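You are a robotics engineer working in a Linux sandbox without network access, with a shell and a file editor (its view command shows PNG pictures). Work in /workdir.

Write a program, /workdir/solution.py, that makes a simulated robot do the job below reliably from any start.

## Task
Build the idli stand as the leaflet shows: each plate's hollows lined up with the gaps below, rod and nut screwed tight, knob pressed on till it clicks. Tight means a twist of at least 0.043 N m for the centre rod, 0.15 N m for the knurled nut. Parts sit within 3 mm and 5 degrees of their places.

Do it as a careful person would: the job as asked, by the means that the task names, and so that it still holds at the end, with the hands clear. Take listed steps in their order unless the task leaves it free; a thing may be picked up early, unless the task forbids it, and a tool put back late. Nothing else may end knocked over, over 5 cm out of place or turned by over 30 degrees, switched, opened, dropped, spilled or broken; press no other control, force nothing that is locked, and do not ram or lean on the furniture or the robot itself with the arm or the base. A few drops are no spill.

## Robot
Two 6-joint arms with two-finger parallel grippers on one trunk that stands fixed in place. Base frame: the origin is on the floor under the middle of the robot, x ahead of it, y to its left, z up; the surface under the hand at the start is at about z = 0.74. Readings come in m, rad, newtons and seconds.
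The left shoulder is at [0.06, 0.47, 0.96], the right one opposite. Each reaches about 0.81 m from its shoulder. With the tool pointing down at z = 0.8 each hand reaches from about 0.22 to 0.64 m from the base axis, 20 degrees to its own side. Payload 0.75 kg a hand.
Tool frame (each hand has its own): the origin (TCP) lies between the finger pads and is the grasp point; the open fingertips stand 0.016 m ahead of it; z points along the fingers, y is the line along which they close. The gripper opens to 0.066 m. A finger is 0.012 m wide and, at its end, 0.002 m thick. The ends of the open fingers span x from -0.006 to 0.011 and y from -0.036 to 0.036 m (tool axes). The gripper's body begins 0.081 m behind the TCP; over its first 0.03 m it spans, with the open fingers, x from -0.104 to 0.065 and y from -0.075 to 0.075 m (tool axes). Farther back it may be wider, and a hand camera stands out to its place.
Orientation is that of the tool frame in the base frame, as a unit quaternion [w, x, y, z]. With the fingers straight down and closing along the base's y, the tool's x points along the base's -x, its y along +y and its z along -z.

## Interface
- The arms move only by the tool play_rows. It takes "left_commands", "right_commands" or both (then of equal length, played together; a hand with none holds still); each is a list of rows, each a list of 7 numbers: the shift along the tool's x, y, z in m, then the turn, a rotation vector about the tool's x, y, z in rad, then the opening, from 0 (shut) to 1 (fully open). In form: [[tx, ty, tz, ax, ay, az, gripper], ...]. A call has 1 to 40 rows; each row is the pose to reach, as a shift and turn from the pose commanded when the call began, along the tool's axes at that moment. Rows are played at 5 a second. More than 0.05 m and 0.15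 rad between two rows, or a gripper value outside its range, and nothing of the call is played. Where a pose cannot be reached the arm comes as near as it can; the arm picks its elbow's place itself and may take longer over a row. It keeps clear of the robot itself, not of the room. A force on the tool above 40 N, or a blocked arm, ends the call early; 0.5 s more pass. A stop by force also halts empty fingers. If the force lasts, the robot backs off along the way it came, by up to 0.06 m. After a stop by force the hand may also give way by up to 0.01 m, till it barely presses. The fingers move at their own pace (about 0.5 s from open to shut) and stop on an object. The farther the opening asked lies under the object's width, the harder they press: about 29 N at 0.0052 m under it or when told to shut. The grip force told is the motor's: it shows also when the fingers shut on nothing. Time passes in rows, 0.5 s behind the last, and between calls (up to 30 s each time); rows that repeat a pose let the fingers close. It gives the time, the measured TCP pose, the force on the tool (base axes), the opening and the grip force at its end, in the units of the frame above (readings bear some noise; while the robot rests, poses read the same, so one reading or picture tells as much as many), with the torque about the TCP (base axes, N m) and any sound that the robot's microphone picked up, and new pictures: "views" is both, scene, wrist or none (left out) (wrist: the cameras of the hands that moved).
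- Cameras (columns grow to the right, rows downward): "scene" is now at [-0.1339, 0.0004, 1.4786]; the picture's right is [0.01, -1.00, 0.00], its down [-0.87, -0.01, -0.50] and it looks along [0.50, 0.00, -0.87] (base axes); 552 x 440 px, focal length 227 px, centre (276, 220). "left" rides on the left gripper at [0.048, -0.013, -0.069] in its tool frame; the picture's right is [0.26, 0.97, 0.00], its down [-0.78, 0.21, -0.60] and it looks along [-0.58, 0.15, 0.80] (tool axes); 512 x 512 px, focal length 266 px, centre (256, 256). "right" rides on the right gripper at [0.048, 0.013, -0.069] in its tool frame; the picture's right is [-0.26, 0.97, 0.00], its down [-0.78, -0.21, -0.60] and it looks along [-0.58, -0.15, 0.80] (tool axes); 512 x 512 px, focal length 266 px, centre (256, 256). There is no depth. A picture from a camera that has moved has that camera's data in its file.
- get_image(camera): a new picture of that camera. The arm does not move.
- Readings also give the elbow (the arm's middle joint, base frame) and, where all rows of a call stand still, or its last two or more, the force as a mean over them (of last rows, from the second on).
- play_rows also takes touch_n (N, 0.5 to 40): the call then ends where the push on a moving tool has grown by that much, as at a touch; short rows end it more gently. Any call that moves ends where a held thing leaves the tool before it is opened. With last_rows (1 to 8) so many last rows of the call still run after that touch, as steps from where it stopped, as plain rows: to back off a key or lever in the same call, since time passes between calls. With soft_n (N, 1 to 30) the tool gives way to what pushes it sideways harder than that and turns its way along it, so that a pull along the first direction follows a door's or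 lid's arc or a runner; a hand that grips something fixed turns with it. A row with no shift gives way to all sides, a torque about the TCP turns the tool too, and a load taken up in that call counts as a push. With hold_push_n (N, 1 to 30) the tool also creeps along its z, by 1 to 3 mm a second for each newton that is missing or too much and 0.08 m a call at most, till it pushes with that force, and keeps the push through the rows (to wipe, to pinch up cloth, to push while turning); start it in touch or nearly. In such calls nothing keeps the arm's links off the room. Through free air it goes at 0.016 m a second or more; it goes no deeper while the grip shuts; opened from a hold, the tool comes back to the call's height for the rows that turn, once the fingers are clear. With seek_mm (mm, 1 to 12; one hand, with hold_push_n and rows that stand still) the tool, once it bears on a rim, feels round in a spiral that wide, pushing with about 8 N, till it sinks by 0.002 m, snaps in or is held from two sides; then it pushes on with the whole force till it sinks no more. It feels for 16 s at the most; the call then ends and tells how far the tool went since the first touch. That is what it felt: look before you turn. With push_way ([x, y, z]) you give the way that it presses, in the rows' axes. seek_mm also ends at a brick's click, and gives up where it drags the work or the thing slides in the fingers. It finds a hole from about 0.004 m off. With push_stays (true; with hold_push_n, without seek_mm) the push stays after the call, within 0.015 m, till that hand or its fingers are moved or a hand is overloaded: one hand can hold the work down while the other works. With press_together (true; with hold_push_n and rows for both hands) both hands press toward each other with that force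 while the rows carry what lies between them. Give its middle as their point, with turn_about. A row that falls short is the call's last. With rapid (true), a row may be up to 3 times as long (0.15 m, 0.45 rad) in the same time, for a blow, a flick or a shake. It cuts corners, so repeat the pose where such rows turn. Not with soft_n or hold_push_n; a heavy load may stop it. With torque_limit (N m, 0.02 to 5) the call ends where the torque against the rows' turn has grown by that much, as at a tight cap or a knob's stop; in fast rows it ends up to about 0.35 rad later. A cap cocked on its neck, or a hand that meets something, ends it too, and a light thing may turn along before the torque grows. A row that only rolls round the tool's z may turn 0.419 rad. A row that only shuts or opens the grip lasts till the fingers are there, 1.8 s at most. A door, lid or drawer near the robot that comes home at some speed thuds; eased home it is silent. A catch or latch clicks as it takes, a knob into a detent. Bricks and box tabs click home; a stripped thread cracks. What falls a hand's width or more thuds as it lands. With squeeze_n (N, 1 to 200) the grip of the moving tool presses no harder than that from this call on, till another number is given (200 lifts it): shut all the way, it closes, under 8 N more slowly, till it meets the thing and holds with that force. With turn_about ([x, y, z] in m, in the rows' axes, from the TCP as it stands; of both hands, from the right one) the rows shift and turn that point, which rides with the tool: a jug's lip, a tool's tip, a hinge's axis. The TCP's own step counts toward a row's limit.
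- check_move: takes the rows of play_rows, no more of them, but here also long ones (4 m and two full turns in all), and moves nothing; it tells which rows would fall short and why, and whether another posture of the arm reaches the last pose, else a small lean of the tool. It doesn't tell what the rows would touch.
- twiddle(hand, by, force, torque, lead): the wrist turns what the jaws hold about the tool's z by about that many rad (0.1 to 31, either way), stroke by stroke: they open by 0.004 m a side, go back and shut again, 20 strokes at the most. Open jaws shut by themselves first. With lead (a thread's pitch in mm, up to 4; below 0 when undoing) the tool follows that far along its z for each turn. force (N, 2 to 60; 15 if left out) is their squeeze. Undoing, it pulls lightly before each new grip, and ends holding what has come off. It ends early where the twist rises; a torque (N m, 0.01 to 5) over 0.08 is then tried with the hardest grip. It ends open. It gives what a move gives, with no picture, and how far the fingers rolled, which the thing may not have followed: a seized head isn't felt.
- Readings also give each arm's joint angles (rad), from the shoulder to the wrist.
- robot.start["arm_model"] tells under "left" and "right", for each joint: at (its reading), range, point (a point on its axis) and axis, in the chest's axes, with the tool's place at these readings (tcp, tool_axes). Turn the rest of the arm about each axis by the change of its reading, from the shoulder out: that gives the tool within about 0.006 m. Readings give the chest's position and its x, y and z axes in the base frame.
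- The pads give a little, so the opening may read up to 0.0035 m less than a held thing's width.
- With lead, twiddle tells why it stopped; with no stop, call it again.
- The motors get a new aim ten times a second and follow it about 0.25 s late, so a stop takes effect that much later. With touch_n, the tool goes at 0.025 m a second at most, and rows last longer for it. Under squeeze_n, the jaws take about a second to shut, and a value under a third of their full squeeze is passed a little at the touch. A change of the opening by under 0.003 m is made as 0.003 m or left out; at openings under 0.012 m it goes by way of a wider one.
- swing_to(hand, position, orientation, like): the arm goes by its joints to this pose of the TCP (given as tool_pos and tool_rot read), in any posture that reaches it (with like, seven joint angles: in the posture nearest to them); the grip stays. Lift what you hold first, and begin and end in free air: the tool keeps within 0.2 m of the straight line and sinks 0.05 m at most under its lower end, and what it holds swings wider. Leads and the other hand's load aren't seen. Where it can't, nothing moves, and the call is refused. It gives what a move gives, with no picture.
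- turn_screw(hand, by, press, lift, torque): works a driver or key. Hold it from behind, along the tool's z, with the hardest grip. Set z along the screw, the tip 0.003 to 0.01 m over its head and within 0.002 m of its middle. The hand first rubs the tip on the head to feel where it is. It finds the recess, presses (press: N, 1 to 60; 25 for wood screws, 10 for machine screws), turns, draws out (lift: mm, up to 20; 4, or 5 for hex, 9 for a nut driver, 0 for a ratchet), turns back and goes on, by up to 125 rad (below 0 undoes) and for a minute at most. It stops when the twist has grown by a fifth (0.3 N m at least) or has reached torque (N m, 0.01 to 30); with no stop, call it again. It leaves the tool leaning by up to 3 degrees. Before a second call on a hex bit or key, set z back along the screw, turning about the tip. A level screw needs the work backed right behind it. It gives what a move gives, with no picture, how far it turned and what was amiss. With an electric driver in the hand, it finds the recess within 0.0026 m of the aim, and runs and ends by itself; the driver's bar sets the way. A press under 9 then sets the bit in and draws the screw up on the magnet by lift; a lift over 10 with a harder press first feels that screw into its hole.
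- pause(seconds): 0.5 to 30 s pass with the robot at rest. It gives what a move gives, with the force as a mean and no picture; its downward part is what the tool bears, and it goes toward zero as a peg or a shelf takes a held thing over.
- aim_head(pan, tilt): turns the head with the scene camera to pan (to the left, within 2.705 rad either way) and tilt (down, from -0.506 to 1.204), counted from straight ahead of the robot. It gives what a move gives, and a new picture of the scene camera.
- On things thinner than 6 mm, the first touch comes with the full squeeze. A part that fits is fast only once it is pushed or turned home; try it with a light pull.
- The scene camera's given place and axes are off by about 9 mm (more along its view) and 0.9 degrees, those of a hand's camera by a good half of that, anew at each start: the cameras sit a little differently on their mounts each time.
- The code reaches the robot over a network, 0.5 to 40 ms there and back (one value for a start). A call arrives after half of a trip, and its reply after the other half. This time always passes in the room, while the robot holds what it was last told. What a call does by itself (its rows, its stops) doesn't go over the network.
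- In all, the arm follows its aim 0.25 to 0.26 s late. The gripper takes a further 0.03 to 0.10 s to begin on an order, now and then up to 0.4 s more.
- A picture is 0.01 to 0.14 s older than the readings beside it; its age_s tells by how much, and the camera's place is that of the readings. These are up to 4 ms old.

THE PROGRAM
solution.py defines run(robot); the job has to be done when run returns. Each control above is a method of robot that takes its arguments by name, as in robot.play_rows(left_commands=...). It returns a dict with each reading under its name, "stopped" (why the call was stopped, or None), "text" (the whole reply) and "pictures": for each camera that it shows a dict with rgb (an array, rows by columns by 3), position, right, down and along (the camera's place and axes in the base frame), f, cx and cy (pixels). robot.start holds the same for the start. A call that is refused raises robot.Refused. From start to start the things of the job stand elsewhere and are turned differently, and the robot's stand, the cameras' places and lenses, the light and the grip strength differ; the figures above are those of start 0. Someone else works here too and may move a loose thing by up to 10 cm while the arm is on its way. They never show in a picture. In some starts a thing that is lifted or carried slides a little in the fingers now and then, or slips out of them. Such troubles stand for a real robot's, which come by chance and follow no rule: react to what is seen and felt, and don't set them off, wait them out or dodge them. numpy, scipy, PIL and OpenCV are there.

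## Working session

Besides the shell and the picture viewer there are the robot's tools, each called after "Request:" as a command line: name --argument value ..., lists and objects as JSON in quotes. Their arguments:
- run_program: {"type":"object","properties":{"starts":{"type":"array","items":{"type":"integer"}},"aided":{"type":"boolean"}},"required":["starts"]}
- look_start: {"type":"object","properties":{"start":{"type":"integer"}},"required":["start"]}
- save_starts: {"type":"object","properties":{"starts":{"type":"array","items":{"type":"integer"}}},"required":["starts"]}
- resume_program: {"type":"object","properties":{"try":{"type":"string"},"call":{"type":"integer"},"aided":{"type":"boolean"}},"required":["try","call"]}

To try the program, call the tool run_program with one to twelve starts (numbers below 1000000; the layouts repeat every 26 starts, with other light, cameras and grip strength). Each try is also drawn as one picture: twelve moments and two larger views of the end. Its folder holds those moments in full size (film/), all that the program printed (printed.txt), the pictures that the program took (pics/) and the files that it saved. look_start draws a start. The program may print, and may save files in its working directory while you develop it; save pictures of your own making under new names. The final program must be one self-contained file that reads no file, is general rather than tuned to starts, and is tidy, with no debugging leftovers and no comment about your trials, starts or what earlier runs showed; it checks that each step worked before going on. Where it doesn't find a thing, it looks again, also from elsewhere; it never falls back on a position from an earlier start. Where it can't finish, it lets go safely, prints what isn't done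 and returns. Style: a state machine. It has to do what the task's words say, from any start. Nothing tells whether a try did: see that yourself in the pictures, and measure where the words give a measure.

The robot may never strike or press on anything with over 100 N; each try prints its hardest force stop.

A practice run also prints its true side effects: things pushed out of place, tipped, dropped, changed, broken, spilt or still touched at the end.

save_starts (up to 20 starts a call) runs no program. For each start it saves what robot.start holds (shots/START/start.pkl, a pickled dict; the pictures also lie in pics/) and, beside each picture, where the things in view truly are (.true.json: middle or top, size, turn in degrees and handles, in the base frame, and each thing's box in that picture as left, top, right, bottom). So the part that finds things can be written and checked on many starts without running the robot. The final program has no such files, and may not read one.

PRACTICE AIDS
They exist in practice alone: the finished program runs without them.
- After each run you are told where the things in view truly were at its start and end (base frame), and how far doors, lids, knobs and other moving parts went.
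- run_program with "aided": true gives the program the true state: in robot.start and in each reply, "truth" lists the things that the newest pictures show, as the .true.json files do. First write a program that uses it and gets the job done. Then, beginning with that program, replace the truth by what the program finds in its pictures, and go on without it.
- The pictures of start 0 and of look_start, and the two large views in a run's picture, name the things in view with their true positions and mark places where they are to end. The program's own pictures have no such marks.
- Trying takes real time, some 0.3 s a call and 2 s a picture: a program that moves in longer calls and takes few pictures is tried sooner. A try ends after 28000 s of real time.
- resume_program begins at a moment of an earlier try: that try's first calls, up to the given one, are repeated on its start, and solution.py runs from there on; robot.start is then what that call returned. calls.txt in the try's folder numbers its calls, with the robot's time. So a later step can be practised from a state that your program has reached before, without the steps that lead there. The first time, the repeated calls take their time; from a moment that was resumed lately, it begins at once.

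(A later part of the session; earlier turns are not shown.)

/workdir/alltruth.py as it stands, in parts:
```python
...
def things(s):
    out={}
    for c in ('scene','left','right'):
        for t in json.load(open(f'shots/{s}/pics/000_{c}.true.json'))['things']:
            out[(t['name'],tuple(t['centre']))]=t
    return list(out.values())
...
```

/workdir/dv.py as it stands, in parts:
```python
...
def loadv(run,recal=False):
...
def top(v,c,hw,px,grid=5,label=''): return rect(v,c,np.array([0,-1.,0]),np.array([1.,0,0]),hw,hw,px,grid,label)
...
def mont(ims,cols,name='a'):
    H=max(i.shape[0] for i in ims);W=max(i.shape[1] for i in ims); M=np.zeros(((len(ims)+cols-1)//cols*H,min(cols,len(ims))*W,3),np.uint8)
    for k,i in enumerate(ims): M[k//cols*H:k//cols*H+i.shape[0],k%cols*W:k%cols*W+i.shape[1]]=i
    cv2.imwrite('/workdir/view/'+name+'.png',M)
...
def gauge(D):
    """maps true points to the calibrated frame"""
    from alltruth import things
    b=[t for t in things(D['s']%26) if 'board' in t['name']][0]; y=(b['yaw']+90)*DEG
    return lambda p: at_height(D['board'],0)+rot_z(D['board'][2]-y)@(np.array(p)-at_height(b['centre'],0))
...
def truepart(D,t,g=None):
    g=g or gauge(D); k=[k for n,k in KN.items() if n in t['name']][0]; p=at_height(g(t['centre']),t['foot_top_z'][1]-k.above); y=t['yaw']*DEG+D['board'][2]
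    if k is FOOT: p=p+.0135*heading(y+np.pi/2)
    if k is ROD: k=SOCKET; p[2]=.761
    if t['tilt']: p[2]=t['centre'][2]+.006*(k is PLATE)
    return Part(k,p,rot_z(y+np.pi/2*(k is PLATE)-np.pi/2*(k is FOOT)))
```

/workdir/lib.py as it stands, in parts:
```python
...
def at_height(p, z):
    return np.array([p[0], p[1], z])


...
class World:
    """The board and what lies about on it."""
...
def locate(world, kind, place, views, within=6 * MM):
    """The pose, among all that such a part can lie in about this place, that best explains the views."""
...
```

```bash
cd /workdir && cat exp/common.py exp/collect.py exp/rod.py exp/tw.py exp/pl.py dv.py det.py loc.py build.py m.py
```

```text
import pickle
np.set_printoptions(precision=2,suppress=True,linewidth=170)
LOGV=[]
def keep(tag,v):
    LOGV.append(dict(tag=tag,side=v.arm.side,q=v.q,pos=v.pos,axes=v.axes,rgb=None,n=v.n,f=v.f,tool=v.arm.pose_at(v.q),gap=v.arm.gap)); return v
def dump(**kw): pickle.dump(dict(views=LOGV,**kw),open('log.pkl','wb'))
def survey(robot):
    A={h:Arm(robot,h) for h in SIDES}
    for a in A.values(): a.sync()
    for a in A.values(): a.follow(a.joint_path(a.aim,PARKED))
    r=robot.get_image(camera='scene'); pic=r['pictures']['scene']
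    board=find_board(View(pic,np.array(pic['position']),camera_axes(pic))); b0=board
    V=[]
    for a in A.values():
        for q in SURVEY: a.follow(a.joint_path(a.aim,q)); V.append(a.look())
        a.follow(a.joint_path(a.aim,PARKED))
    board,res=calibrate(V,board)
    for v in V: keep('survey',v)
    pickle.dump(({h:(x.offsets,x.mount_error) for h,x in A.items()},board),open('cal.pkl','wb'))
    print('board',b0*1000,board*1000)
    for a in A.values(): print(a.side,a.offsets/DEG,a.mount_error[:3]/MM,a.mount_error[3:]/DEG)
    return A,board,r.get('truth')
def truth_of(T,name): return [t for t in T if name in t['name']]
def raised0(a,q,z):
    p,R=a.pose_at(q); p=at_height(p,max(z,p[2]))
    for k in range(30):
        r=a.joints_for(p,R)
        if r is not None: return r
        p=p-0.01*unit(at_height(p-SHOULDER[a.side],0))
    raise Trouble('raise')
def goto(a,p,R,z=1.02):
    q=a.joints_for(p,R)
    if q is None: raise Trouble('reach')
    u=raised0(a,a.aim,z); v=raised0(a,q,z)
    path=(a.line_path(a.aim,*a.pose_at(u),step=.028) or a.joint_path(a.aim,u))+a.joint_path(u,v)+(a.line_path(v,p,R,step=.028) or a.joint_path(v,q))
    a.trim[:]=0; a.follow(path); a.learn()
def park(a):
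    u=raised0(a,a.aim,1.02); a.follow((a.line_path(a.aim,*a.pose_at(u),step=.028) or a.joint_path(a.aim,u))+a.joint_path(u,PARKED))
def azim(a,p): return bearing(p-SHOULDER[a.side])
def st(a,tag,local=GRIP,ref=None):
    p=a.point(local)-(0 if ref is None else ref)
    print(f"{a.reply['clock']:6.1f} {tag:10s}",p/MM,'F',a.force,'T',a.torque,'gap',round(a.gap/MM,1),'fg',a.reply[a.side+'_finger_force'],[v for k,v in a.reply.items() if 'sound' in k or 'hear' in k])
def extra(r): return ' / '.join(l for l in r['text'].splitlines() if not l.startswith(('left','right','chest','head','clock')))
def watch(a,c,dist=.17,dyaw=0,tilt=.45,up=0):
    R=tool_rot(azim(a,c)+dyaw,tilt); place,axes=a.camera_in_tool(); d=R@unit(np.array([0,-.15,1])@axes)
    goto(a,c-d*dist-R@place,R)
def pick(a,c,R,opening=.045,local=GRIP,**kw):
    p=c-R@local; a.opening=opening
    goto(a,p+.04*UP,R); a.line(p+.016*UP,R,step=.012); a.settle(p+.016*UP,R); a.line(p+.003*UP,R,step=.007); a.settle(p+.001*UP,R); st(a,'pre',local,c)
    a.grip(0,**kw); st(a,'grip',local,c); held=a.rot.T@(c-a.pos); held[1]=0
    return held
def lower(a,c,R,held,z1,step=.002,lag=.003,tag='low'):
    z=a.point(held)[2]
    while z>z1:
        z-=step; a.line(at_height(c,z)-R@held,R,step=.004,free=False); st(a,tag,held,at_height(c,z))
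        if a.point(held)[2]-z>lag: break

_note=Arm.note
def note(self,r):
    if r is not getattr(self,'reply',None) and 'text' in r and extra(r) and r is not self.robot.start: print('  >>',extra(r)[:420])
    return _note(self,r)
Arm.note=note
_init=Arm.__init__
def init(self,robot,side):
    s=1 if side=='right' else -1
    if side not in robot.start.get('pictures',{}):
        p,R=forward(side,np.delete(np.array(robot.start[side+'_joint angles']),2))
        M=np.array([[-.256*s,.9667,0],[-.7753,-.2053*s,-.5972],[-.5773,-.1532*s,.8021]])@R.T
        robot.start.setdefault('pictures',{})[side]=dict(position=p+R@[.0478,.0128*s,-.0686],right=M[0],down=M[1],along=M[2])
    _init(self,robot,side)
Arm.__init__=init
def tru(r,*names):
    for t in r.get('truth') or []:
        if any(n in t['name'] for n in names): print('    T',t['name'][-8:],np.array(t['centre'])/MM,t['yaw'],t['tilt'],t['foot_top_z'])
def roll(a,angle,step=.4,**kw):
    p,R=a.command; n=int(abs(angle)/step)+1
    r=a.send([(p,R@rot_z(angle*(k+1)/n)) for k in range(n)],**kw); a.aim=a.aim.copy(); a.aim[5]=a.q[5]; return r
def rollq(a): return a.q[5]*JOINT_SIGN[a.side][5]
KJ=np.array([43,265,227,10.4,37,10.4])
def push(a,F,q=None,rows=2):
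    q=a.q.copy() if q is None else q
    sag,band=joint_slack(a.side,q); c=q-sag+a.trim.mean(0)*[0,1,1,0,0,0]
    if F: c=c+jacobian(a.side,q+a.offsets)[:3].T@(-F*UP)/KJ; c[1]+=band[1]
    a.way[:]=0; a.aim=q; return a.send([forward(a.side,c)]*rows)

_look=Arm.look; NPIC=[0]
def look(self):
    v=_look(self); v.n=NPIC[0]; NPIC[0]+=1; return v
Arm.look=look
KN={'foot':FOOT,'rod':ROD,'plate':PLATE,'sleeve':SLEEVE,'washer':WASHER,'nut':NUT,'knob':KNOB}
def run(robot):
    A,board,T=survey(robot); W=World(board); TT=[T]
    for t in T:
        for n,k in KN.items():
            if n in t['name']: W.loose.append(Part(k,at_height(t['centre'],t['foot_top_z'][1]-k.above))); W.loose[-1].t=t
    plates=0
    for side,a in A.items():
        for p in sorted(W.loose,key=lambda p:-abs(p.pos[1])):
            if (p.pos[1]>0)!=(side=='left'): continue
            c=at_height(p.pos,min(p.pos[2],.775)); d={PLATE:.23,FOOT:.22,ROD:.3}.get(p.kind,.17)
            vp=viewpoints(a,W,c,d) or viewpoints(a,W,c,d+.06)
            if not vp: print('no view',p.kind.name,c); continue
            q,ray=min(vp,key=lambda v:3*v[1][2]+.3*np.abs(v[0]-a.aim).max()+.2*abs(v[0][5]))
            try: travel(a,W,q)
            except Trouble as e: print(e,p.kind.name); continue
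            keep(p.kind.name,a.look()); LOGV[-1]['t']=p.t; LOGV[-1]['truth']=a.reply['truth']
            if p.kind is ROD: c=at_height(c,.9)
            if p.kind is PLATE and np.random.rand()<.4: continue
            best=None
            for dy in np.random.permutation(np.tile(np.arange(-1.2,1.3,.2),3)):
                R=tool_rot(azim(a,c)+dy,np.random.choice([0,.3,.6]) if p.kind is not ROD else 0); q=a.joints_for(c+.05*UP-R@GRIP,R)
                if q is not None and q[4]>.4 and W.room(arm_spheres(a,q,.066),W.columns())>.012: best=q; break
            if best is None: print('no pre',p.kind.name); continue
            try: travel(a,W,best)
            except Trouble as e: print(e,p.kind.name); continue
            keep(p.kind.name+'2',a.look()); LOGV[-1]['t']=p.t; LOGV[-1]['truth']=a.reply['truth']
        travel(a,W,PARKED)
    dump(T=T,board=board,cal={h:(x.offsets,x.mount_error,x.mount,x.gains) for h,x in A.items()})
def run(robot):
    A,board=quick(robot); a,b=A['left'],A['right']
    tb=np.array([.445,.05,0])
    def fix(p): return at_height(board,0)+rot_z(board[2])@(np.array(p)-at_height(tb,0))
    hub=fix([.5225,.0413,.7765]); site=fix([.41,.07,.7765])
    watch(b,at_height(site,.8),dist=.3,dyaw=0.0,tilt=.6)
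    R=tool_rot(azim(a,hub),.5); held=pick(a,hub,R); keep('foot',a.look())
    a.line(a.pos+.04*UP,R); st(a,'lifted'); keep('foot',a.look()); keep('obs',b.look())
    a.line(site+.03*UP-R@held,R); a.line(site+.008*UP-R@held,R); a.settle(site+.006*UP-R@held,R)
    lower(a,site,R,held,site[2]-.006); site=a.point(held); a.grip(.045); st(a,'open',held,site); keep('obs',b.look())
    a.line(a.pos+.05*UP,R); keep('foot',a.look())
    rod=fix([.345,.175,.905]); R=tool_rot(azim(a,site),0); L=np.array([0.0005,0,0.008]); a.opening=.04
    goto(a,rod+.06*UP-R@L,R); held=pick(a,rod,R,.03,L); keep('rod',a.look())
    a.line(a.pos+.06*UP,R,step=.01); st(a,'lifted'); tip=held+a.rot.T@UP*(.752-.905)
    a.line(at_height(site,.80)-R@tip,R); a.settle(at_height(site,.788)-R@tip,R); keep('obs',b.look()); keep('rod',a.look())
    lower(a,site,R,tip,.755,lag=.007); keep('obs',b.look()); print(extra(a.reply))
    print('site',site.tolist(),'tip',tip.tolist())
    dump()
def run(robot):
    A,board=quick(robot,False); a,b=A['left'],A['right']; b.sync(); a.sync(); st(a,'start'); tot=0
    R=tool_rot(azim(a,a.pos),0); c=at_height(a.pos,.925)
    a.line(c,a.rot); a.settle(c,a.rot)
    roll(a,-1.5-rollq(a)); a.grip(0)
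    for lim in (.02,.03,.04,.05,.06,.07,.08,.1):
        push(a,4); q0=rollq(a); r=roll(a,.4,step=.05,torque_limit=lim); print(lim,round(rollq(a)-q0,3),a.torque[2],a.pos[2].round(4))
        a.sync(); roll(a,-.01)
    a.grip(.03); keep('obs',b.look()); tru(b.reply,'rod','foot')
    c=a.pos.copy(); a.line(at_height(a.pos,1.0),a.rot)
    az=azim(a,c); g=at_height(c,.7875); R=tool_rot(az+.75,.92); a.opening=.045
    goto(a,g-R@GRIP-.06*heading(az+.75)+.02*UP,R); keep('near',a.look()); a.line(g-R@GRIP,R,step=.01); a.settle(g-R@GRIP,R); keep('near',a.look()); a.grip(0); st(a,'collar',GRIP,g)
    keep('obs',b.look()); tru(b.reply,'rod','foot')
    for k in range(1,5):
        R=tool_rot(az+.75-.12*k,.92); a.line(g-.006*UP-R@GRIP,R,step=.008,free=False); st(a,'turn',GRIP,g); b.look(); tru(b.reply,'rod','foot')
    a.line(g-R@GRIP,R,free=False); a.grip(.045); a.line(a.pos-.05*heading(az+.3)+.02*UP,R); keep('obs',b.look()); tru(b.reply,'rod','foot')
    dump()
tb=np.array([.445,.05,0])
def fix(p): return at_height(BOARD,0)+rot_z(BOARD[2])@(np.array(p)-tb)
def best_yaw(a,pts,tilt,c):
    S=[]
    for d in np.arange(-1.3,1.31,.1):
        R=tool_rot(azim(a,c)+d,tilt); Q=[a.joints_for(p-R@GRIP,R) for p in pts]
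        if all(q is not None for q in Q): S.append((min(q[4] for q in Q)-.25*abs(d)-.2*max(abs(q[3]) for q in Q),d))
    print('yaw',np.array(sorted(S)[-1])); return azim(a,c)+sorted(S)[-1][1]
def run(robot):
    A,board=quick(robot,False); a,b=A['left'],A['right']; b.sync(); a.sync()
    top=fix([.423,.072,.957]); hub=fix([.520,.225,.7735])
    R=tool_rot(best_yaw(a,[hub,hub+.05*UP],.91,hub),.91); held=pick(a,hub,R); keep('plate',a.look())
    a.line(a.pos+.05*UP,R); st(a,'lift'); keep('plate',a.look()); print(a.q,held)
    R=tool_rot(best_yaw(a,[at_height(top,z) for z in (.8,.85,.9,.99)],.91,top),.91)
    goto(a,top+.04*UP-R@held,R); keep('plate',a.look())
    for k in range(3):
        if a.gap>.015: break
        a.line(at_height(a.pos,.98),a.rot); park(a); r=robot.get_image(camera='scene'); t=min(truth_of(r['truth'],'plate'),key=lambda t:flat(np.array(t['centre'])-hub)); print(t)
        hub=fix(at_height(t['centre'],.7735)); R1=tool_rot(best_yaw(a,[hub,hub+.05*UP],.91,hub),.91); held=pick(a,hub,R1)
        goto(a,top+.04*UP-R@held,R)
    e=np.cross(UP,heading(bearing(R[:,2])))
    for off in (5,4,3,2,0):
        c=top+e*off*MM
        a.line(c+.013*UP-R@held,R,step=.01); a.settle(c+.012*UP-R@held,R); keep('obs',b.look()); tru(b.reply,'rod')
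        print('off',off); lower(a,c,R,held,.955,step=.004,lag=.0035); keep('obs',b.look()); tru(b.reply,'rod')
        if off: a.line(c+.02*UP-R@held,R,step=.01)
    lower(a,top,R,held,.82,step=.025,lag=.006); keep('plate',a.look()); lower(a,top,R,held,.79,step=.004,lag=.003)
    a.grip(.045); keep('obs',b.look()); tru(b.reply,'rod','foot','plate')
    a.line(a.pos-.07*heading(bearing(R[:,2]))+.03*UP,R); keep('plate',a.look())
    dump()
exec(open('/workdir/lib.py').read())
import pickle,glob,sys,time
np.set_printoptions(precision=2,suppress=True,linewidth=170)
KN={'foot':FOOT,'rod':ROD,'plate':PLATE,'sleeve':SLEEVE,'washer':WASHER,'nut':NUT,'knob':KNOB}
import os
def fakearm(side,c):
    a=Arm.__new__(Arm); a.side=side; a.base_error=np.zeros(6); a.note=lambda r:None; a.reply=None; a.opening=a.gap=.066
    if isinstance(c,dict): a.__dict__.update(c)
    else: a.offsets,a.mount_error,a.mount=c[:3]
    return a
def calof(a): return {k:getattr(a,k) for k in ('offsets','base_error','mount_error','mount','gains')}
def loadv(run,recal=False):
    R=glob.glob('/workdir/runs/'+run+'*/log.pkl')[0][:-7]
    D=pickle.load(open(R+'log.pkl','rb')); out=[]; D['s']=int(R.split('start')[-1][:-1]); D['R']=R
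    if os.path.exists(R+'recal.pkl') and not recal: D['cal'],D['board']=pickle.load(open(R+'recal.pkl','rb'))
    D['A']={h:fakearm(h,c) for h,c in D['cal'].items()}
    F=[f for f in sorted(glob.glob(R+'pics/*.png'),key=lambda f:int(f.split('/')[-1].split('_')[0])) if 'scene' not in f and '/000_' not in f]
    for e in D['views']:
        if e['rgb'] is None: e['rgb']=cv2.imread(F[e['n']])[...,::-1].copy(); assert e['side'] in F[e['n']]
        v=View(dict(rgb=e['rgb'],f=e['f'],cx=256,cy=256),e['pos'],e['axes']); v.tag=e['tag']; v.side=e['side']; v.q=e['q']; v.gap=e['gap']; v.e=e; v.arm=D['A'][v.side]; out.append(v)
    if recal:
        for a in D['A'].values(): a.offsets,a.base_error,a.mount_error=np.zeros((3,6))
        for v in out: v.pos,v.axes=v.arm.camera_at(v.q)
        D['board'],res=calibrate(out[:16],D['board']*[1,1,0]+[.02,-.02,0]); print(run,'miss',round(res,3),D['board']*1e3,*[a.base_error[:5]*1e3 for a in D['A'].values()])
        pickle.dump(({h:calof(a) for h,a in D['A'].items()},D['board']),open(R+'recal.pkl','wb'))
    for v in out:
        if not hasattr(v.arm,'fingers'): v.arm.fingers=finger_mask(v)
        v.pos,v.axes=v.arm.camera_at(v.q); v.hidden=v.arm.fingers; v.tool=v.arm.pose_at(v.q)
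    return out,D
def show(v,p,half=None,size=250,label='',**kw):
    px,n,L,st=outline(p.kind,v,p.pos[None],p.rot[None]); px,L,st=px[0],L[0],st[0]
    return crop(v,p.pos,half or p.kind.extent*1.25+.008,size,label or f'{v.tag} {p.match:.2f}',[px[(L>0)&(abs(st)>.5)],px[(L>0)&(abs(st)<=.5)]],**kw)
def rect(v,c,ex,ey,hw,hh,px,grid=5,label=''):
    a=np.arange(-hw,hw,1/px)+.5/px; b=np.arange(-hh,hh,1/px)+.5/px
    X=np.array(c)+(a[None,:,None]*ex-b[:,None,None]*ey)*1e-3
    im=sample(v.rgb,v.project(X)); im=(255*(im/255.)**.7).astype(np.uint8)[...,::-1].copy()
    for i in range(-(hw//grid)*grid,hw,grid):
        for j in range(-(hh//grid)*grid,hh,grid):
            cv2.circle(im,(int((i+hw)*px),int((j+hh)*px)),1 if (i or j) else 2,(0,0,255) if (i and j) else (0,255,255),-1)
    cv2.putText(im,label,(3,12),0,.45,(0,255,255),1)
    return im
def top(v,c,hw,px,grid=5,label=''): return rect(v,c,np.array([0,-1.,0]),np.array([1.,0,0]),hw,hw,px,grid,label)
def side(v,c,hw,hh,px,grid=5,label=''):
    d=unit(at_height(np.array(c)-v.pos,0)); return rect(v,c,np.cross(d,UP),UP,hw,hh,px,grid,label)
def crop(v,c,half,size=250,label='',pts=(),img=None,gamma=.7):
    u=v.project(np.array(c,float)); h=half*v.f/((np.array(c)-v.pos)@v.axes[2]); k=size/2/h
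    src=(255*np.clip(v.colours()/230.,0,1)**gamma) if img is None else img
    M=np.array([[k,0,size/2-k*(u[0]-.5)-.5],[0,k,size/2-k*(u[1]-.5)-.5]])
    im=np.clip(cv2.warpAffine(src.astype(np.float32),M,(size,size),flags=cv2.INTER_CUBIC),0,255).astype(np.uint8)
    im=(np.dstack([im]*3) if im.ndim==2 else im[...,::-1]).copy()
    for P,col in zip(pts,[(0,0,255),(0,255,255),(255,0,0),(255,0,255)]):
        P=np.asarray(P)
        if not len(P): continue
        for p in ((v.project(P) if P.shape[-1]==3 else P)-u)*k+size/2: cv2.circle(im,(int(p[0]*4-2),int(p[1]*4-2)),3,col,-1,cv2.LINE_AA,2)
    cv2.putText(im,label,(3,12),0,.42,(0,255,255),1); return im
def mont(ims,cols,name='a'):
    H=max(i.shape[0] for i in ims);W=max(i.shape[1] for i in ims); M=np.zeros(((len(ims)+cols-1)//cols*H,min(cols,len(ims))*W,3),np.uint8)
    for k,i in enumerate(ims): M[k//cols*H:k//cols*H+i.shape[0],k%cols*W:k%cols*W+i.shape[1]]=i
    cv2.imwrite('/workdir/view/'+name+'.png',M)
def plot(series,W=380,H=300,label='',lim=None):
    im=np.full((H,W,3),255,np.uint8); P=np.concatenate([np.c_[x,y] for x,y in series]); lo,hi=(P.min(0),P.max(0)) if lim is None else map(np.array,lim); sp=hi-lo+1e-9
    for (x,y),col in zip(series,[(255,0,0),(0,0,255),(0,150,0),(0,0,0),(200,0,200),(0,150,200)]*9):
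        u=(np.c_[x,y]-lo)/sp*[W-30,-(H-40)]+[20,H-15]; u=u.astype(np.int32); cv2.polylines(im,[u],False,col,1)
        for p in u: cv2.circle(im,tuple(map(int,p)),1,col,-1)
    cv2.putText(im,f'{label} x[{lo[0]:.3g},{hi[0]:.3g}] y[{lo[1]:.3g},{hi[1]:.3g}]',(3,12),0,.42,(0,0,0),1); return im
def gauge(D):
    """maps true points to the calibrated frame"""
    from alltruth import things
    b=[t for t in things(D['s']%26) if 'board' in t['name']][0]; y=(b['yaw']+90)*DEG
    return lambda p: at_height(D['board'],0)+rot_z(D['board'][2]-y)@(np.array(p)-at_height(b['centre'],0))
RUNS=['024_start27','024_start28','024_start33','024_start37','024_start48','024_start49','022_start32','022_start35']
def truepart(D,t,g=None):
    g=g or gauge(D); k=[k for n,k in KN.items() if n in t['name']][0]; p=at_height(g(t['centre']),t['foot_top_z'][1]-k.above); y=t['yaw']*DEG+D['board'][2]
    if k is FOOT: p=p+.0135*heading(y+np.pi/2)
    if k is ROD: k=SOCKET; p[2]=.761
    if t['tilt']: p[2]=t['centre'][2]+.006*(k is PLATE)
    return Part(k,p,rot_z(y+np.pi/2*(k is PLATE)-np.pi/2*(k is FOOT)))
from dv import *
def coarse(V,D):
    W=World(D['board']); M=Map(W,V[:16]); W.front=M.table_front()
    for k,n in ((PLATE,5),(FOOT,1),(SOCKET,1),(SLEEVE,5)): W.loose+=M.sightings(k,n)
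    W.posts=M.leaflet(); nl=len(W.posts); lf=W.posts.copy()
    c=M.sightings(NUT,5); W.loose+=c[:3]
    pegs=M.pegs(); loc=lambda p:((p[...,:2]-D['board'][:2])@rot_z(D['board'][2])[:2,:2]*1e3).round().astype(int).tolist()
    print('   front',round((W.front-D['board'][0])*1e3),'leaflet',loc(lf[[0,-1]]) if nl else None,'extra',[loc(p.pos) for p in c[3:]],'pegs',len(pegs))
    return W
def check(r):
    V,D=loadv(r); g=gauge(D); t0=time.time(); W=coarse(V,D); line=f'{r[-2:]} {time.time()-t0:.0f}s '
    for t in D['T']:
        if 'board' in t['name']: continue
        p=truepart(D,t,g); c=[f for f in W.loose if f.kind is (NUT if p.kind in GREY else p.kind)]
        line+=f" {p.kind.name[:2]}{min([flat(f.pos-p.pos) for f in c]+[9])*1e3:.0f}"
    print(line)
if __name__=='__main__':
    for r in RUNS: check(r)
from dv import *
def desc(f,p,t):
    tilt=angle_between(f.axis,UP)/DEG; e=(f.pos-p.pos)*1e3
    if f.kind.two_ways: tilt=min(tilt,180-tilt)
    return f"{f.kind.name[:2]} {f.score:4.0f} m{f.match:.2f} t{tilt:3.0f} a{bearing(f.axis)/DEG*(tilt>1):4.0f} {e.round(1)}"
ims=[]
for r in RUNS[int(sys.argv[1])::2]:
    V,D=loadv(r); g=gauge(D); W=World(D['board'])
    for i,v in enumerate(V):
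        t=v.e.get('t')
        if not t or v.tag[-1]=='2': continue
        p=truepart(D,t,g)
        if not (t['tilt'] and p.kind is not PLATE or p.kind in GREY): continue
        place=p.pos+np.random.uniform(-.003,.003,3); t0=time.time()
        vs=[v]+best_views(V[:16],place,2)
        F=sorted([locate(W,k,place,vs) for k in (GREY if p.kind in GREY else [p.kind])],key=lambda f:-f.score)
        line=f"{r[-2:]} {p.kind.name[:2]} t{t['tilt']:3d} | "+desc(F[0],p,t)+' '+' '.join(f'{f.kind.name[:2]}{f.score:.0f}/{f.match:.2f}' for f in F[1:])
        if i+1<len(V) and V[i+1].tag[-1]=='2': line+=' || '+desc(locate(W,p.kind,place,[v,V[i+1]]),p,t)
        if t['tilt'] or F[0].kind is not p.kind or F[0].axis[2]<.99 or len(F)>1 and F[1].score>.7*F[0].score: print(line,round(time.time()-t0))
#!/usr/bin/env python3
import sys,glob
files=sorted(glob.glob('/workdir/src/*.py'))
s=''.join(open(f).read() for f in files).rstrip()+'\n'
open('/workdir/lib.py','w').write(s)
for a in sys.argv[1:]: s+='\n\n'+open('/workdir/exp/'+a+'.py').read()
open('/workdir/solution.py','w').write(s)
compile(s,'solution.py','exec'); print(len(s.splitlines()),'lines')
#!/usr/bin/env python3
# usage: m.py out scale cols file[:x0,y0,x1,y1][:r] ...
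import sys,cv2,numpy as np
out,scale,cols=sys.argv[1],float(sys.argv[2]),int(sys.argv[3])
ims=[]
for a in sys.argv[4:]:
    p=a.split(':'); im=cv2.imread(p[0]); 
    for q in p[1:]:
        if q=='r': im=im[::-1,::-1]
        elif q=='g': im=(255*(im/255.)**0.6).astype(np.uint8)
        else:
            x0,y0,x1,y1=map(int,q.split(',')); im=im[y0:y1,x0:x1]
    im=cv2.resize(np.ascontiguousarray(im),None,fx=scale,fy=scale,interpolation=cv2.INTER_CUBIC if scale>1 else cv2.INTER_AREA)
    cv2.putText(im,p[0].split('/')[-1][:-4],(3,12),0,0.45,(0,255,255),1)
    ims.append(im)
H=max(i.shape[0] for i in ims);W=max(i.shape[1] for i in ims)
rows=(len(ims)+cols-1)//cols
M=np.zeros((rows*H,cols*W,3),np.uint8)
for k,i in enumerate(ims): M[k//cols*H:k//cols*H+i.shape[0],k%cols*W:k%cols*W+i.shape[1]]=i
cv2.imwrite('/workdir/view/'+out+'.png',M)
```

View /workdir/start0/pics/000_scene.png

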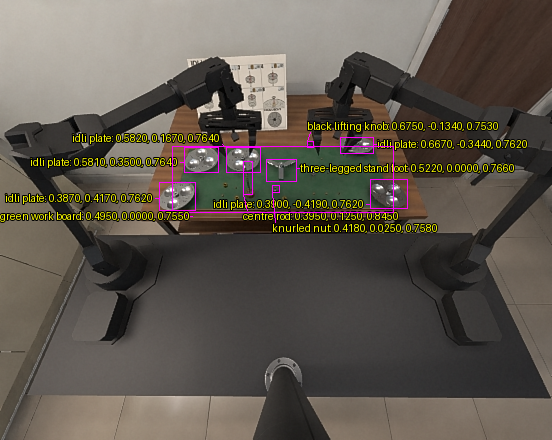

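```bash
cd /workdir && cat alltruth.py design.py site.py.txt; ls view runs; python3 -c "
from alltruth import things
for t in things(0): print(t)"
```

```text
import json,glob,sys
def things(s):
    out={}
    for c in ('scene','left','right'):
        for t in json.load(open(f'shots/{s}/pics/000_{c}.true.json'))['things']:
            out[(t['name'],tuple(t['centre']))]=t
    return list(out.values())
if __name__=='__main__':
  for s in range(26):
    T=things(s)
    print('==',s)
    from collections import defaultdict
    D=defaultdict(list)
    for t in T: D[t['name']].append(t)
    for n in sorted(D):
        print(' ',n[:14],D[n][0]['size'],' '.join('(%d,%d,%d y%d%s)'%(*[round(x*1000) for x in t['centre']],t['yaw'],' t%d'%t['tilt'] if t['tilt'] else '') for t in D[n]))
import numpy as np,cv2,pickle
exec(open('lib.py').read())
np.set_printoptions(precision=2,suppress=True,linewidth=160)
MP=np.array([.0478,.0128,-.0686]); MR=np.array([[-.256,.9667,0],[-.775,-.206,-.597],[-.577,-.153,.802]])
h='right'
mask=np.zeros((512,512),np.uint8)
for P in ([(0,310),(180,215),(195,245),(140,512),(0,512)],[(335,170),(512,190),(512,512),(480,500),(335,210)]): cv2.fillPoly(mask,[np.array(P)],1)
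def cam(q,x):
    p,R=forward(h,q+x[:6]); return p+R@(MP+x[6:9]),MR@rot_of(x[9:12]).T@R.T
def proj(c,X):
    Y=(X-c[0])@c[1].T; return 256+266*Y[:,:2]/np.maximum(Y[:,2:],1e-3),Y[:,2]
def vis(c,X):
    u,z=proj(c,X); ok=(z>0.05)&(u.min(1)>8)&(u.max(1)<504); i=u.clip(0,511).astype(int); return ok&(mask[i[:,1],i[:,0]]==0)
def edges(b):
    X=[];T=[]
    for s in (-1,1):
        for y in np.arange(-.42,.42,.02): X.append([s*.166,y,0]);T.append([0,1,0])
        for x in np.arange(-.16,.16,.02): X.append([x,s*.426,0]);T.append([1,0,0])
    return np.array(X)+[b[0],b[1],.752],np.array(T,float)
boards=[(.44,-.1),(.54,-.1),(.44,.1),(.54,.1),(.49,0)]
def info(q,b):
    X,T=edges(b); c=cam(q,np.zeros(12)); ok=vis(c,X)&(np.linalg.norm(X-c[0],axis=1)<0.7); X,T=X[ok],T[ok]
    if len(X)<3: return np.zeros((15,15))
    u=proj(c,X)[0]; t=unit(proj(c,X+T*1e-3)[0]-u); n=t[:,::-1]*[1,-1]; J=[]
    for k in range(15):
        x=np.zeros(15); x[k]=1e-5
        Xb=(X-[b[0],b[1],0])@rot_z(x[14]).T+[b[0]+x[12],b[1]+x[13],0]
        J.append(((proj(cam(q,x),Xb)[0]-u)*n).sum(1)/1e-5)
    J=np.array(J).T
    # per picture joint noise
    S=np.eye(len(X))*0.7**2+J[:,:6]@J[:,:6].T*0.0008**2
    return J.T@np.linalg.solve(S,J)
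G=np.array([[x,y,z] for x,y,z in [(0,.036,.016),(0,-.036,.016),(-.104,0,-.095),(.065,0,-.075),(0,.075,-.081),(0,-.075,-.081)]])
rng=np.random.default_rng(0); C=[]
while len(C)<1000:
    p=np.array([rng.uniform(.2,.65),-rng.uniform(-0.0,.6),rng.uniform(1.0,1.15)])
    R=tool_rot(bearing(p-SHOULDER[h])+rng.uniform(-1.6,1.6),rng.uniform(-0.7,0.9),rng.uniform(-2.5,2.5))
    q=inverse(h,p,R)
    if q is None or (q<JOINT_MIN+.15).any() or (q>JOINT_MAX-.15).any() or abs(q[3])>1.2 or abs(q[5])>2.3: continue
    if (p+G@R.T)[:,2].min()<0.995: continue
    c=cam(q,np.zeros(12))
    if c[1][2,2]>-0.4: continue
    I=[info(q,b) for b in boards]
    if min(np.trace(i) for i in I)==0: continue
    gx,gy=np.meshgrid(np.arange(.26,.78,.03),np.arange(-.6,.03,.03)); Pp=np.c_[gx.ravel(),gy.ravel(),np.full(gx.size,.76)]
    d=c[0]-Pp; cov=vis(c,Pp)&(d[:,2]/np.linalg.norm(d,axis=1)>0.72)
    C.append((q,I,cov,p,R))
W=[]
while len(W)<40:
    p=np.array([rng.uniform(.3,.7),-rng.uniform(-0.0,.5),rng.uniform(.77,.95)])
    R=tool_rot(bearing(p-SHOULDER[h])+rng.uniform(-.7,.7),rng.uniform(0,0.85)); q=inverse(h,p,R)
    if q is None: continue
    J=np.zeros((3,15)); J[:,:6]=jacobian(h,q)[:3]; J[0,12]=J[1,13]=-1; J[:,14]=-np.cross(UP,p-[.49,0,0]); W.append(J)
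W=np.vstack(W); Q=W.T@W/40
Q[6:9,6:9]+=np.eye(3)
prior=np.diag(1/np.array([.035]*6+[.005]*3+[.01]*3+[.02,.02,.02])**2)
FP=np.array([[3,33,16],[3,-33,16],[-10,35,-5],[-10,-35,-5]])*1e-3
def fproj(x):
    Y=(FP-MP-x[6:9])@(MR@rot_of(x[9:12]).T).T; return (266*Y[:,:2]/Y[:,2:]).ravel()
JF=np.array([(fproj(np.eye(15)[k]*1e-5)-fproj(np.zeros(15)))/1e-5 for k in range(15)]).T
prior=prior+JF.T@JF/np.array(1.0)**2
def score(S):
    e=np.mean([np.sqrt(np.trace(Q@np.linalg.inv(prior+sum(C[i][1][b] for i in S)))) for b in range(5)])*1000
    n=sum(C[i][2].astype(int) for i in S); return e+2*(n<1).mean()+1*(n<2).mean()+.3*(n<3).mean(),e,(n<1).mean(),(n<2).mean()
for N in (7,9):
    S=list(range(N))
    for it in range(3):
        for k in range(N):
            S[k]=min(range(len(C)),key=lambda i:score(S[:k]+[i]+S[k+1:])[0])
    print(N,np.array(score(S)))
    for i in S: print(C[i][0].round(2).tolist(),C[i][3],C[i][4][:,2])
from dv import *
from alltruth import things
PEG=np.array([(-.065,.185),(-.107,.235),(-.1,-.13),(-.1,-.18),(-.1,-.23),(.01,-.2),(.09,-.18)])
ims=[]
for s in range(26):
    T=things(s); g=lambda n:np.array([t['centre'][:2] for t in T if n in t['name']]).reshape(-1,2)
    b=g('board')[0]; im=np.full((180,390,3),255,np.uint8); P=lambda p:(int((.62-p[1])*315),int((.78-p[0])*315))
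    cv2.rectangle(im,P(b+[.17,.43]),P(b-[.17,.43]),(200,240,200),-1)
    small=np.vstack([g('sleeve'),g('nut'),g('knob')]); fixed=np.array([b+[0,-.135],b+[-.1,.125]]); best={}
    for x in np.arange(.3,.6,.005):
        for y in np.arange(-.3,.3,.005):
            p=np.array([x,y]); d=sorted(flat(p-SHOULDER[h][:2]) for h in SIDES)
            if d[0]>.555 or abs(x-b[0])>.166-.05: continue
            if flat(p-fixed[0])<.095 or flat(p-fixed[1])<.06 or flat(PEG+b-p).min()<.025: continue
            pl=(flat(g('plate')-p)<.15).sum(); n=(flat(small-p)<.095).sum()
            col=(0,0,0) if d[1]<.73 else (150,150,150)
            if pl==0: cv2.circle(im,P(p),0,col if n==0 else ((255,0,0) if d[1]<.73 else (255,200,200)),-1)
    for p in g('plate'): cv2.circle(im,P(p),23,(100,100,100),1)
    for p in g('sleeve'): cv2.circle(im,P(p),3,(0,160,220),-1)
    for p in g('nut'): cv2.circle(im,P(p),4,(255,0,255),-1)
    for p in g('knob'): cv2.circle(im,P(p),5,(0,0,0),-1)
    for p in g('foot'): cv2.circle(im,P(p),20,(0,0,255),1)
    for p in fixed: cv2.circle(im,P(p),4,(0,100,0),-1)
    for p in PEG+b: cv2.circle(im,P(p),1,(0,0,150),-1)
    cv2.putText(im,str(s),(3,12),0,.45,(0,0,0),1); ims.append(im)
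mont(ims,4)
runs:
002_start1
004_start0
005_start0
006_start0
006_start5
007_start0
007_start31
008_start0
009_start0
009_start5
010_start0
011_start0
012_start0
013_start16
014_start16
015_start16
016_start16
017_start16
018_start16
019_start16
020_start16
021_start16
022_start27
022_start32
022_start35
024_start27
024_start28
024_start33
024_start37
024_start48
024_start49

view:
a.png
b.png
{'name': 'three-legged stand foot', 'centre': [0.522, 0.0, 0.766], 'size': [0.128, 0.111, 0.028], 'yaw': -90.0, 'tilt': 0, 'foot_top_z': [0.752, 0.78], 'box': [326, 241, 367, 273]}
{'name': 'idli plate', 'centre': [0.581, 0.35, 0.764], 'size': [0.146, 0.146, 0.024], 'yaw': -80.0, 'tilt': 0, 'foot_top_z': [0.752, 0.776]}
{'name': 'spacer sleeve', 'centre': [0.439, 0.229, 0.759], 'size': [0.016, 0.015, 0.015], 'yaw': 120.0, 'tilt': 0, 'foot_top_z': [0.752, 0.767]}
{'name': 'idli plate', 'centre': [0.387, 0.417, 0.762], 'size': [0.146, 0.146, 0.024], 'yaw': -154.0, 'tilt': 9, 'foot_top_z': [0.735, 0.79]}
{'name': 'spacer sleeve', 'centre': [0.371, 0.175, 0.759], 'size': [0.016, 0.015, 0.015], 'yaw': -36.0, 'tilt': 0, 'foot_top_z': [0.752, 0.767], 'box': [494, 98, 512, 114]}
{'name': 'idli plate', 'centre': [0.582, 0.167, 0.764], 'size': [0.146, 0.146, 0.024], 'yaw': -172.0, 'tilt': 0, 'foot_top_z': [0.752, 0.776]}
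{'name': 'spacer sleeve', 'centre': [0.343, -0.117, 0.759], 'size': [0.016, 0.015, 0.015], 'yaw': -90.0, 'tilt': 0, 'foot_top_z': [0.752, 0.767], 'box': [265, 133, 278, 148]}
{'name': 'idli plate', 'centre': [0.667, -0.344, 0.762], 'size': [0.146, 0.146, 0.024], 'yaw': -83.0, 'tilt': 11, 'foot_top_z': [0.736, 0.788], 'box': [169, 311, 231, 350]}
{'name': 'spacer sleeve', 'centre': [0.315, 0.06, 0.747], 'size': [0.016, 0.015, 0.015], 'yaw': 15.0, 'tilt': 0, 'foot_top_z': [0.74, 0.755], 'box': [399, 71, 419, 87]}
{'name': 'idli plate', 'centre': [0.39, -0.419, 0.762], 'size': [0.146, 0.146, 0.024], 'yaw': -24.0, 'tilt': 10, 'foot_top_z': [0.732, 0.792], 'box': [31, 175, 132, 258]}
{'name': 'spacer sleeve', 'centre': [0.367, -0.012, 0.759], 'size': [0.016, 0.015, 0.015], 'yaw': -143.0, 'tilt': 0, 'foot_top_z': [0.752, 0.767], 'box': [345, 132, 361, 147]}
{'name': 'wide washer', 'centre': [0.495, -0.135, 0.763], 'size': [0.022, 0.021, 0.002], 'yaw': -90.0, 'tilt': 0, 'foot_top_z': [0.762, 0.764], 'box': [272, 235, 286, 248]}
{'name': 'centre rod', 'centre': [0.395, 0.125, 0.845], 'size': [0.019, 0.019, 0.185], 'yaw': -90.0, 'tilt': 0, 'foot_top_z': [0.752, 0.938], 'box': [456, 129, 512, 155]}
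{'name': 'knurled nut', 'centre': [0.418, 0.025, 0.758], 'size': [0.028, 0.028, 0.012], 'yaw': -167.0, 'tilt': 0, 'foot_top_z': [0.752, 0.764], 'box': [370, 160, 393, 182]}
{'name': 'black lifting knob', 'centre': [0.675, -0.134, 0.753], 'size': [0.03, 0.03, 0.027], 'yaw': -150.0, 'tilt': 0, 'foot_top_z': [0.74, 0.767], 'box': [288, 309, 304, 324]}
{'name': 'green work board', 'centre': [0.495, 0.0, 0.755], 'size': [0.86, 0.34, 0.03], 'yaw': -90.0, 'tilt': 0, 'foot_top_z': [0.74, 0.77], 'box': [70, 61, 512, 321]}
```

```bash
cd /workdir && python3 - <<'E'
from alltruth import things
import numpy as np
for s in range(26):
    T=things(s); b=[t for t in T if 'board' in t['name']][0]; c=np.array(b['centre'])
    out=[]
    for t in T:
        if t['tilt'] and 'plate' not in t['name']:
            out.append(f"{t['name'][-6:]} {((np.array(t['centre'])-c*[1,1,0])*1e3).round().astype(int).tolist()} y{t['yaw']:.0f} t{t['tilt']} sz{(np.array(t['size'])*1e3).round().astype(int).tolist()}")
    print(s,(c[:2]*1e3).round().astype(int).tolist(),b['yaw'],len(T),' | '.join(out))
E
```

```text
0 [495, 0] -90.0 16 
1 [446, 49] -90.0 16 ed nut [179, -163, 752] y-57 t52 sz[28, 28, 12]
2 [495, 0] -90.0 16 sleeve [-188, 238, 748] y-90 t90 sz[16, 15, 15]
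3 [496, -107] -89.0 15 
4 [445, 0] -90.0 16 
5 [495, 0] -90.0 16 
6 [447, -40] -89.0 16 g knob [218, -70, 753] y-57 t180 sz[30, 30, 27]
7 [445, -100] -90.0 16 sleeve [-185, -88, 748] y94 t90 sz[16, 15, 15]
8 [540, -74] -90.0 16 sleeve [-189, 184, 748] y90 t90 sz[16, 15, 15]
9 [499, 14] -90.0 16 ed nut [-184, -203, 754] y89 t90 sz[28, 28, 12]
10 [432, 43] -90.0 16 
11 [445, 50] -90.0 16 sleeve [-192, -202, 748] y-95 t90 sz[16, 15, 15] | ed nut [179, -234, 752] y72 t46 sz[28, 28, 12]
12 [445, -100] -90.0 15 sleeve [-183, 188, 748] y87 t90 sz[16, 15, 15]
13 [495, 100] -90.0 16 
14 [438, -49] -91.0 16 
15 [445, 0] -90.0 15 
16 [445, 50] -90.0 16 g knob [222, -161, 753] y144 t180 sz[30, 30, 27]
17 [496, 7] -90.0 16 
18 [445, 50] -90.0 16 
19 [499, 6] -90.0 16 sleeve [-186, -117, 748] y-91 t90 sz[16, 15, 15]
20 [536, -100] -90.0 16 sleeve [-179, 46, 748] y-89 t90 sz[16, 15, 15]
21 [495, 100] -90.0 15 
22 [545, 50] -90.0 16 ed nut [-181, -141, 749] y-57 t29 sz[28, 28, 12]
23 [490, -38] -90.0 16 sleeve [-190, 229, 748] y89 t90 sz[16, 15, 15]
24 [445, 16] -90.0 16 sleeve [-188, -86, 748] y-91 t90 sz[16, 15, 15]
25 [445, -50] -90.0 15 
```

```bash
cd /workdir && cat > t.py <<'E'
from dv import *
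ims=[]
for r in ['024_start28','024_start33','024_start37','024_start49','024_start27','024_start48','022_start35']:
    V,D=loadv(r); g=gauge(D); W=World(D['board'])
    for i,v in enumerate(V):
        t=v.e.get('t')
        if not t or v.tag[-1]=='2' or not t['tilt'] or 'plate' in t['name']: continue
        p=truepart(D,t,g); vs=[v]+([V[i+1]] if i+1<len(V) and V[i+1].tag[-1]=='2' else [])
        f=locate(W,p.kind,p.pos,vs); print(r,f.kind.name,(f.pos-at_height(D['board'],0))*1e3,f.axis,f.match)
        ims.append(top(v,f.pos,35,3.5,10,r[-2:]))
mont(ims,4)
E
rm -f view/a.png; OMP_NUM_THREADS=1 python3 t.py
```

```text
024_start28 sleeve [-191.57  234.76  746.37] [-1.   -0.02  0.04] 0.34038988743075693
024_start33 sleeve [-185.54  -85.12  748.14] [ 1.    0.   -0.01] 0.4301943701781047
024_start37 nut [ 181.87 -232.01  753.77] [0.74 0.   0.67] 0.4868286540844747
024_start37 sleeve [-189.9  -203.41  747.56] [-1.    0.   -0.04] 0.5169172908451749
024_start49 sleeve [-195.11  223.1   747.78] [ 1.   -0.02 -0.01] 0.2529038548617416
024_start27 nut [ 181.96 -162.6   751.97] [0.85 0.04 0.53] 0.4643904386390765
024_start48 nut [-181.02 -141.26  750.27] [-0.44  0.02  0.9 ] 0.6141340470536109
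022_start35 nut [-183.85 -202.38  754.16] [-1.    0.   -0.09] 0.44833047251277486
```

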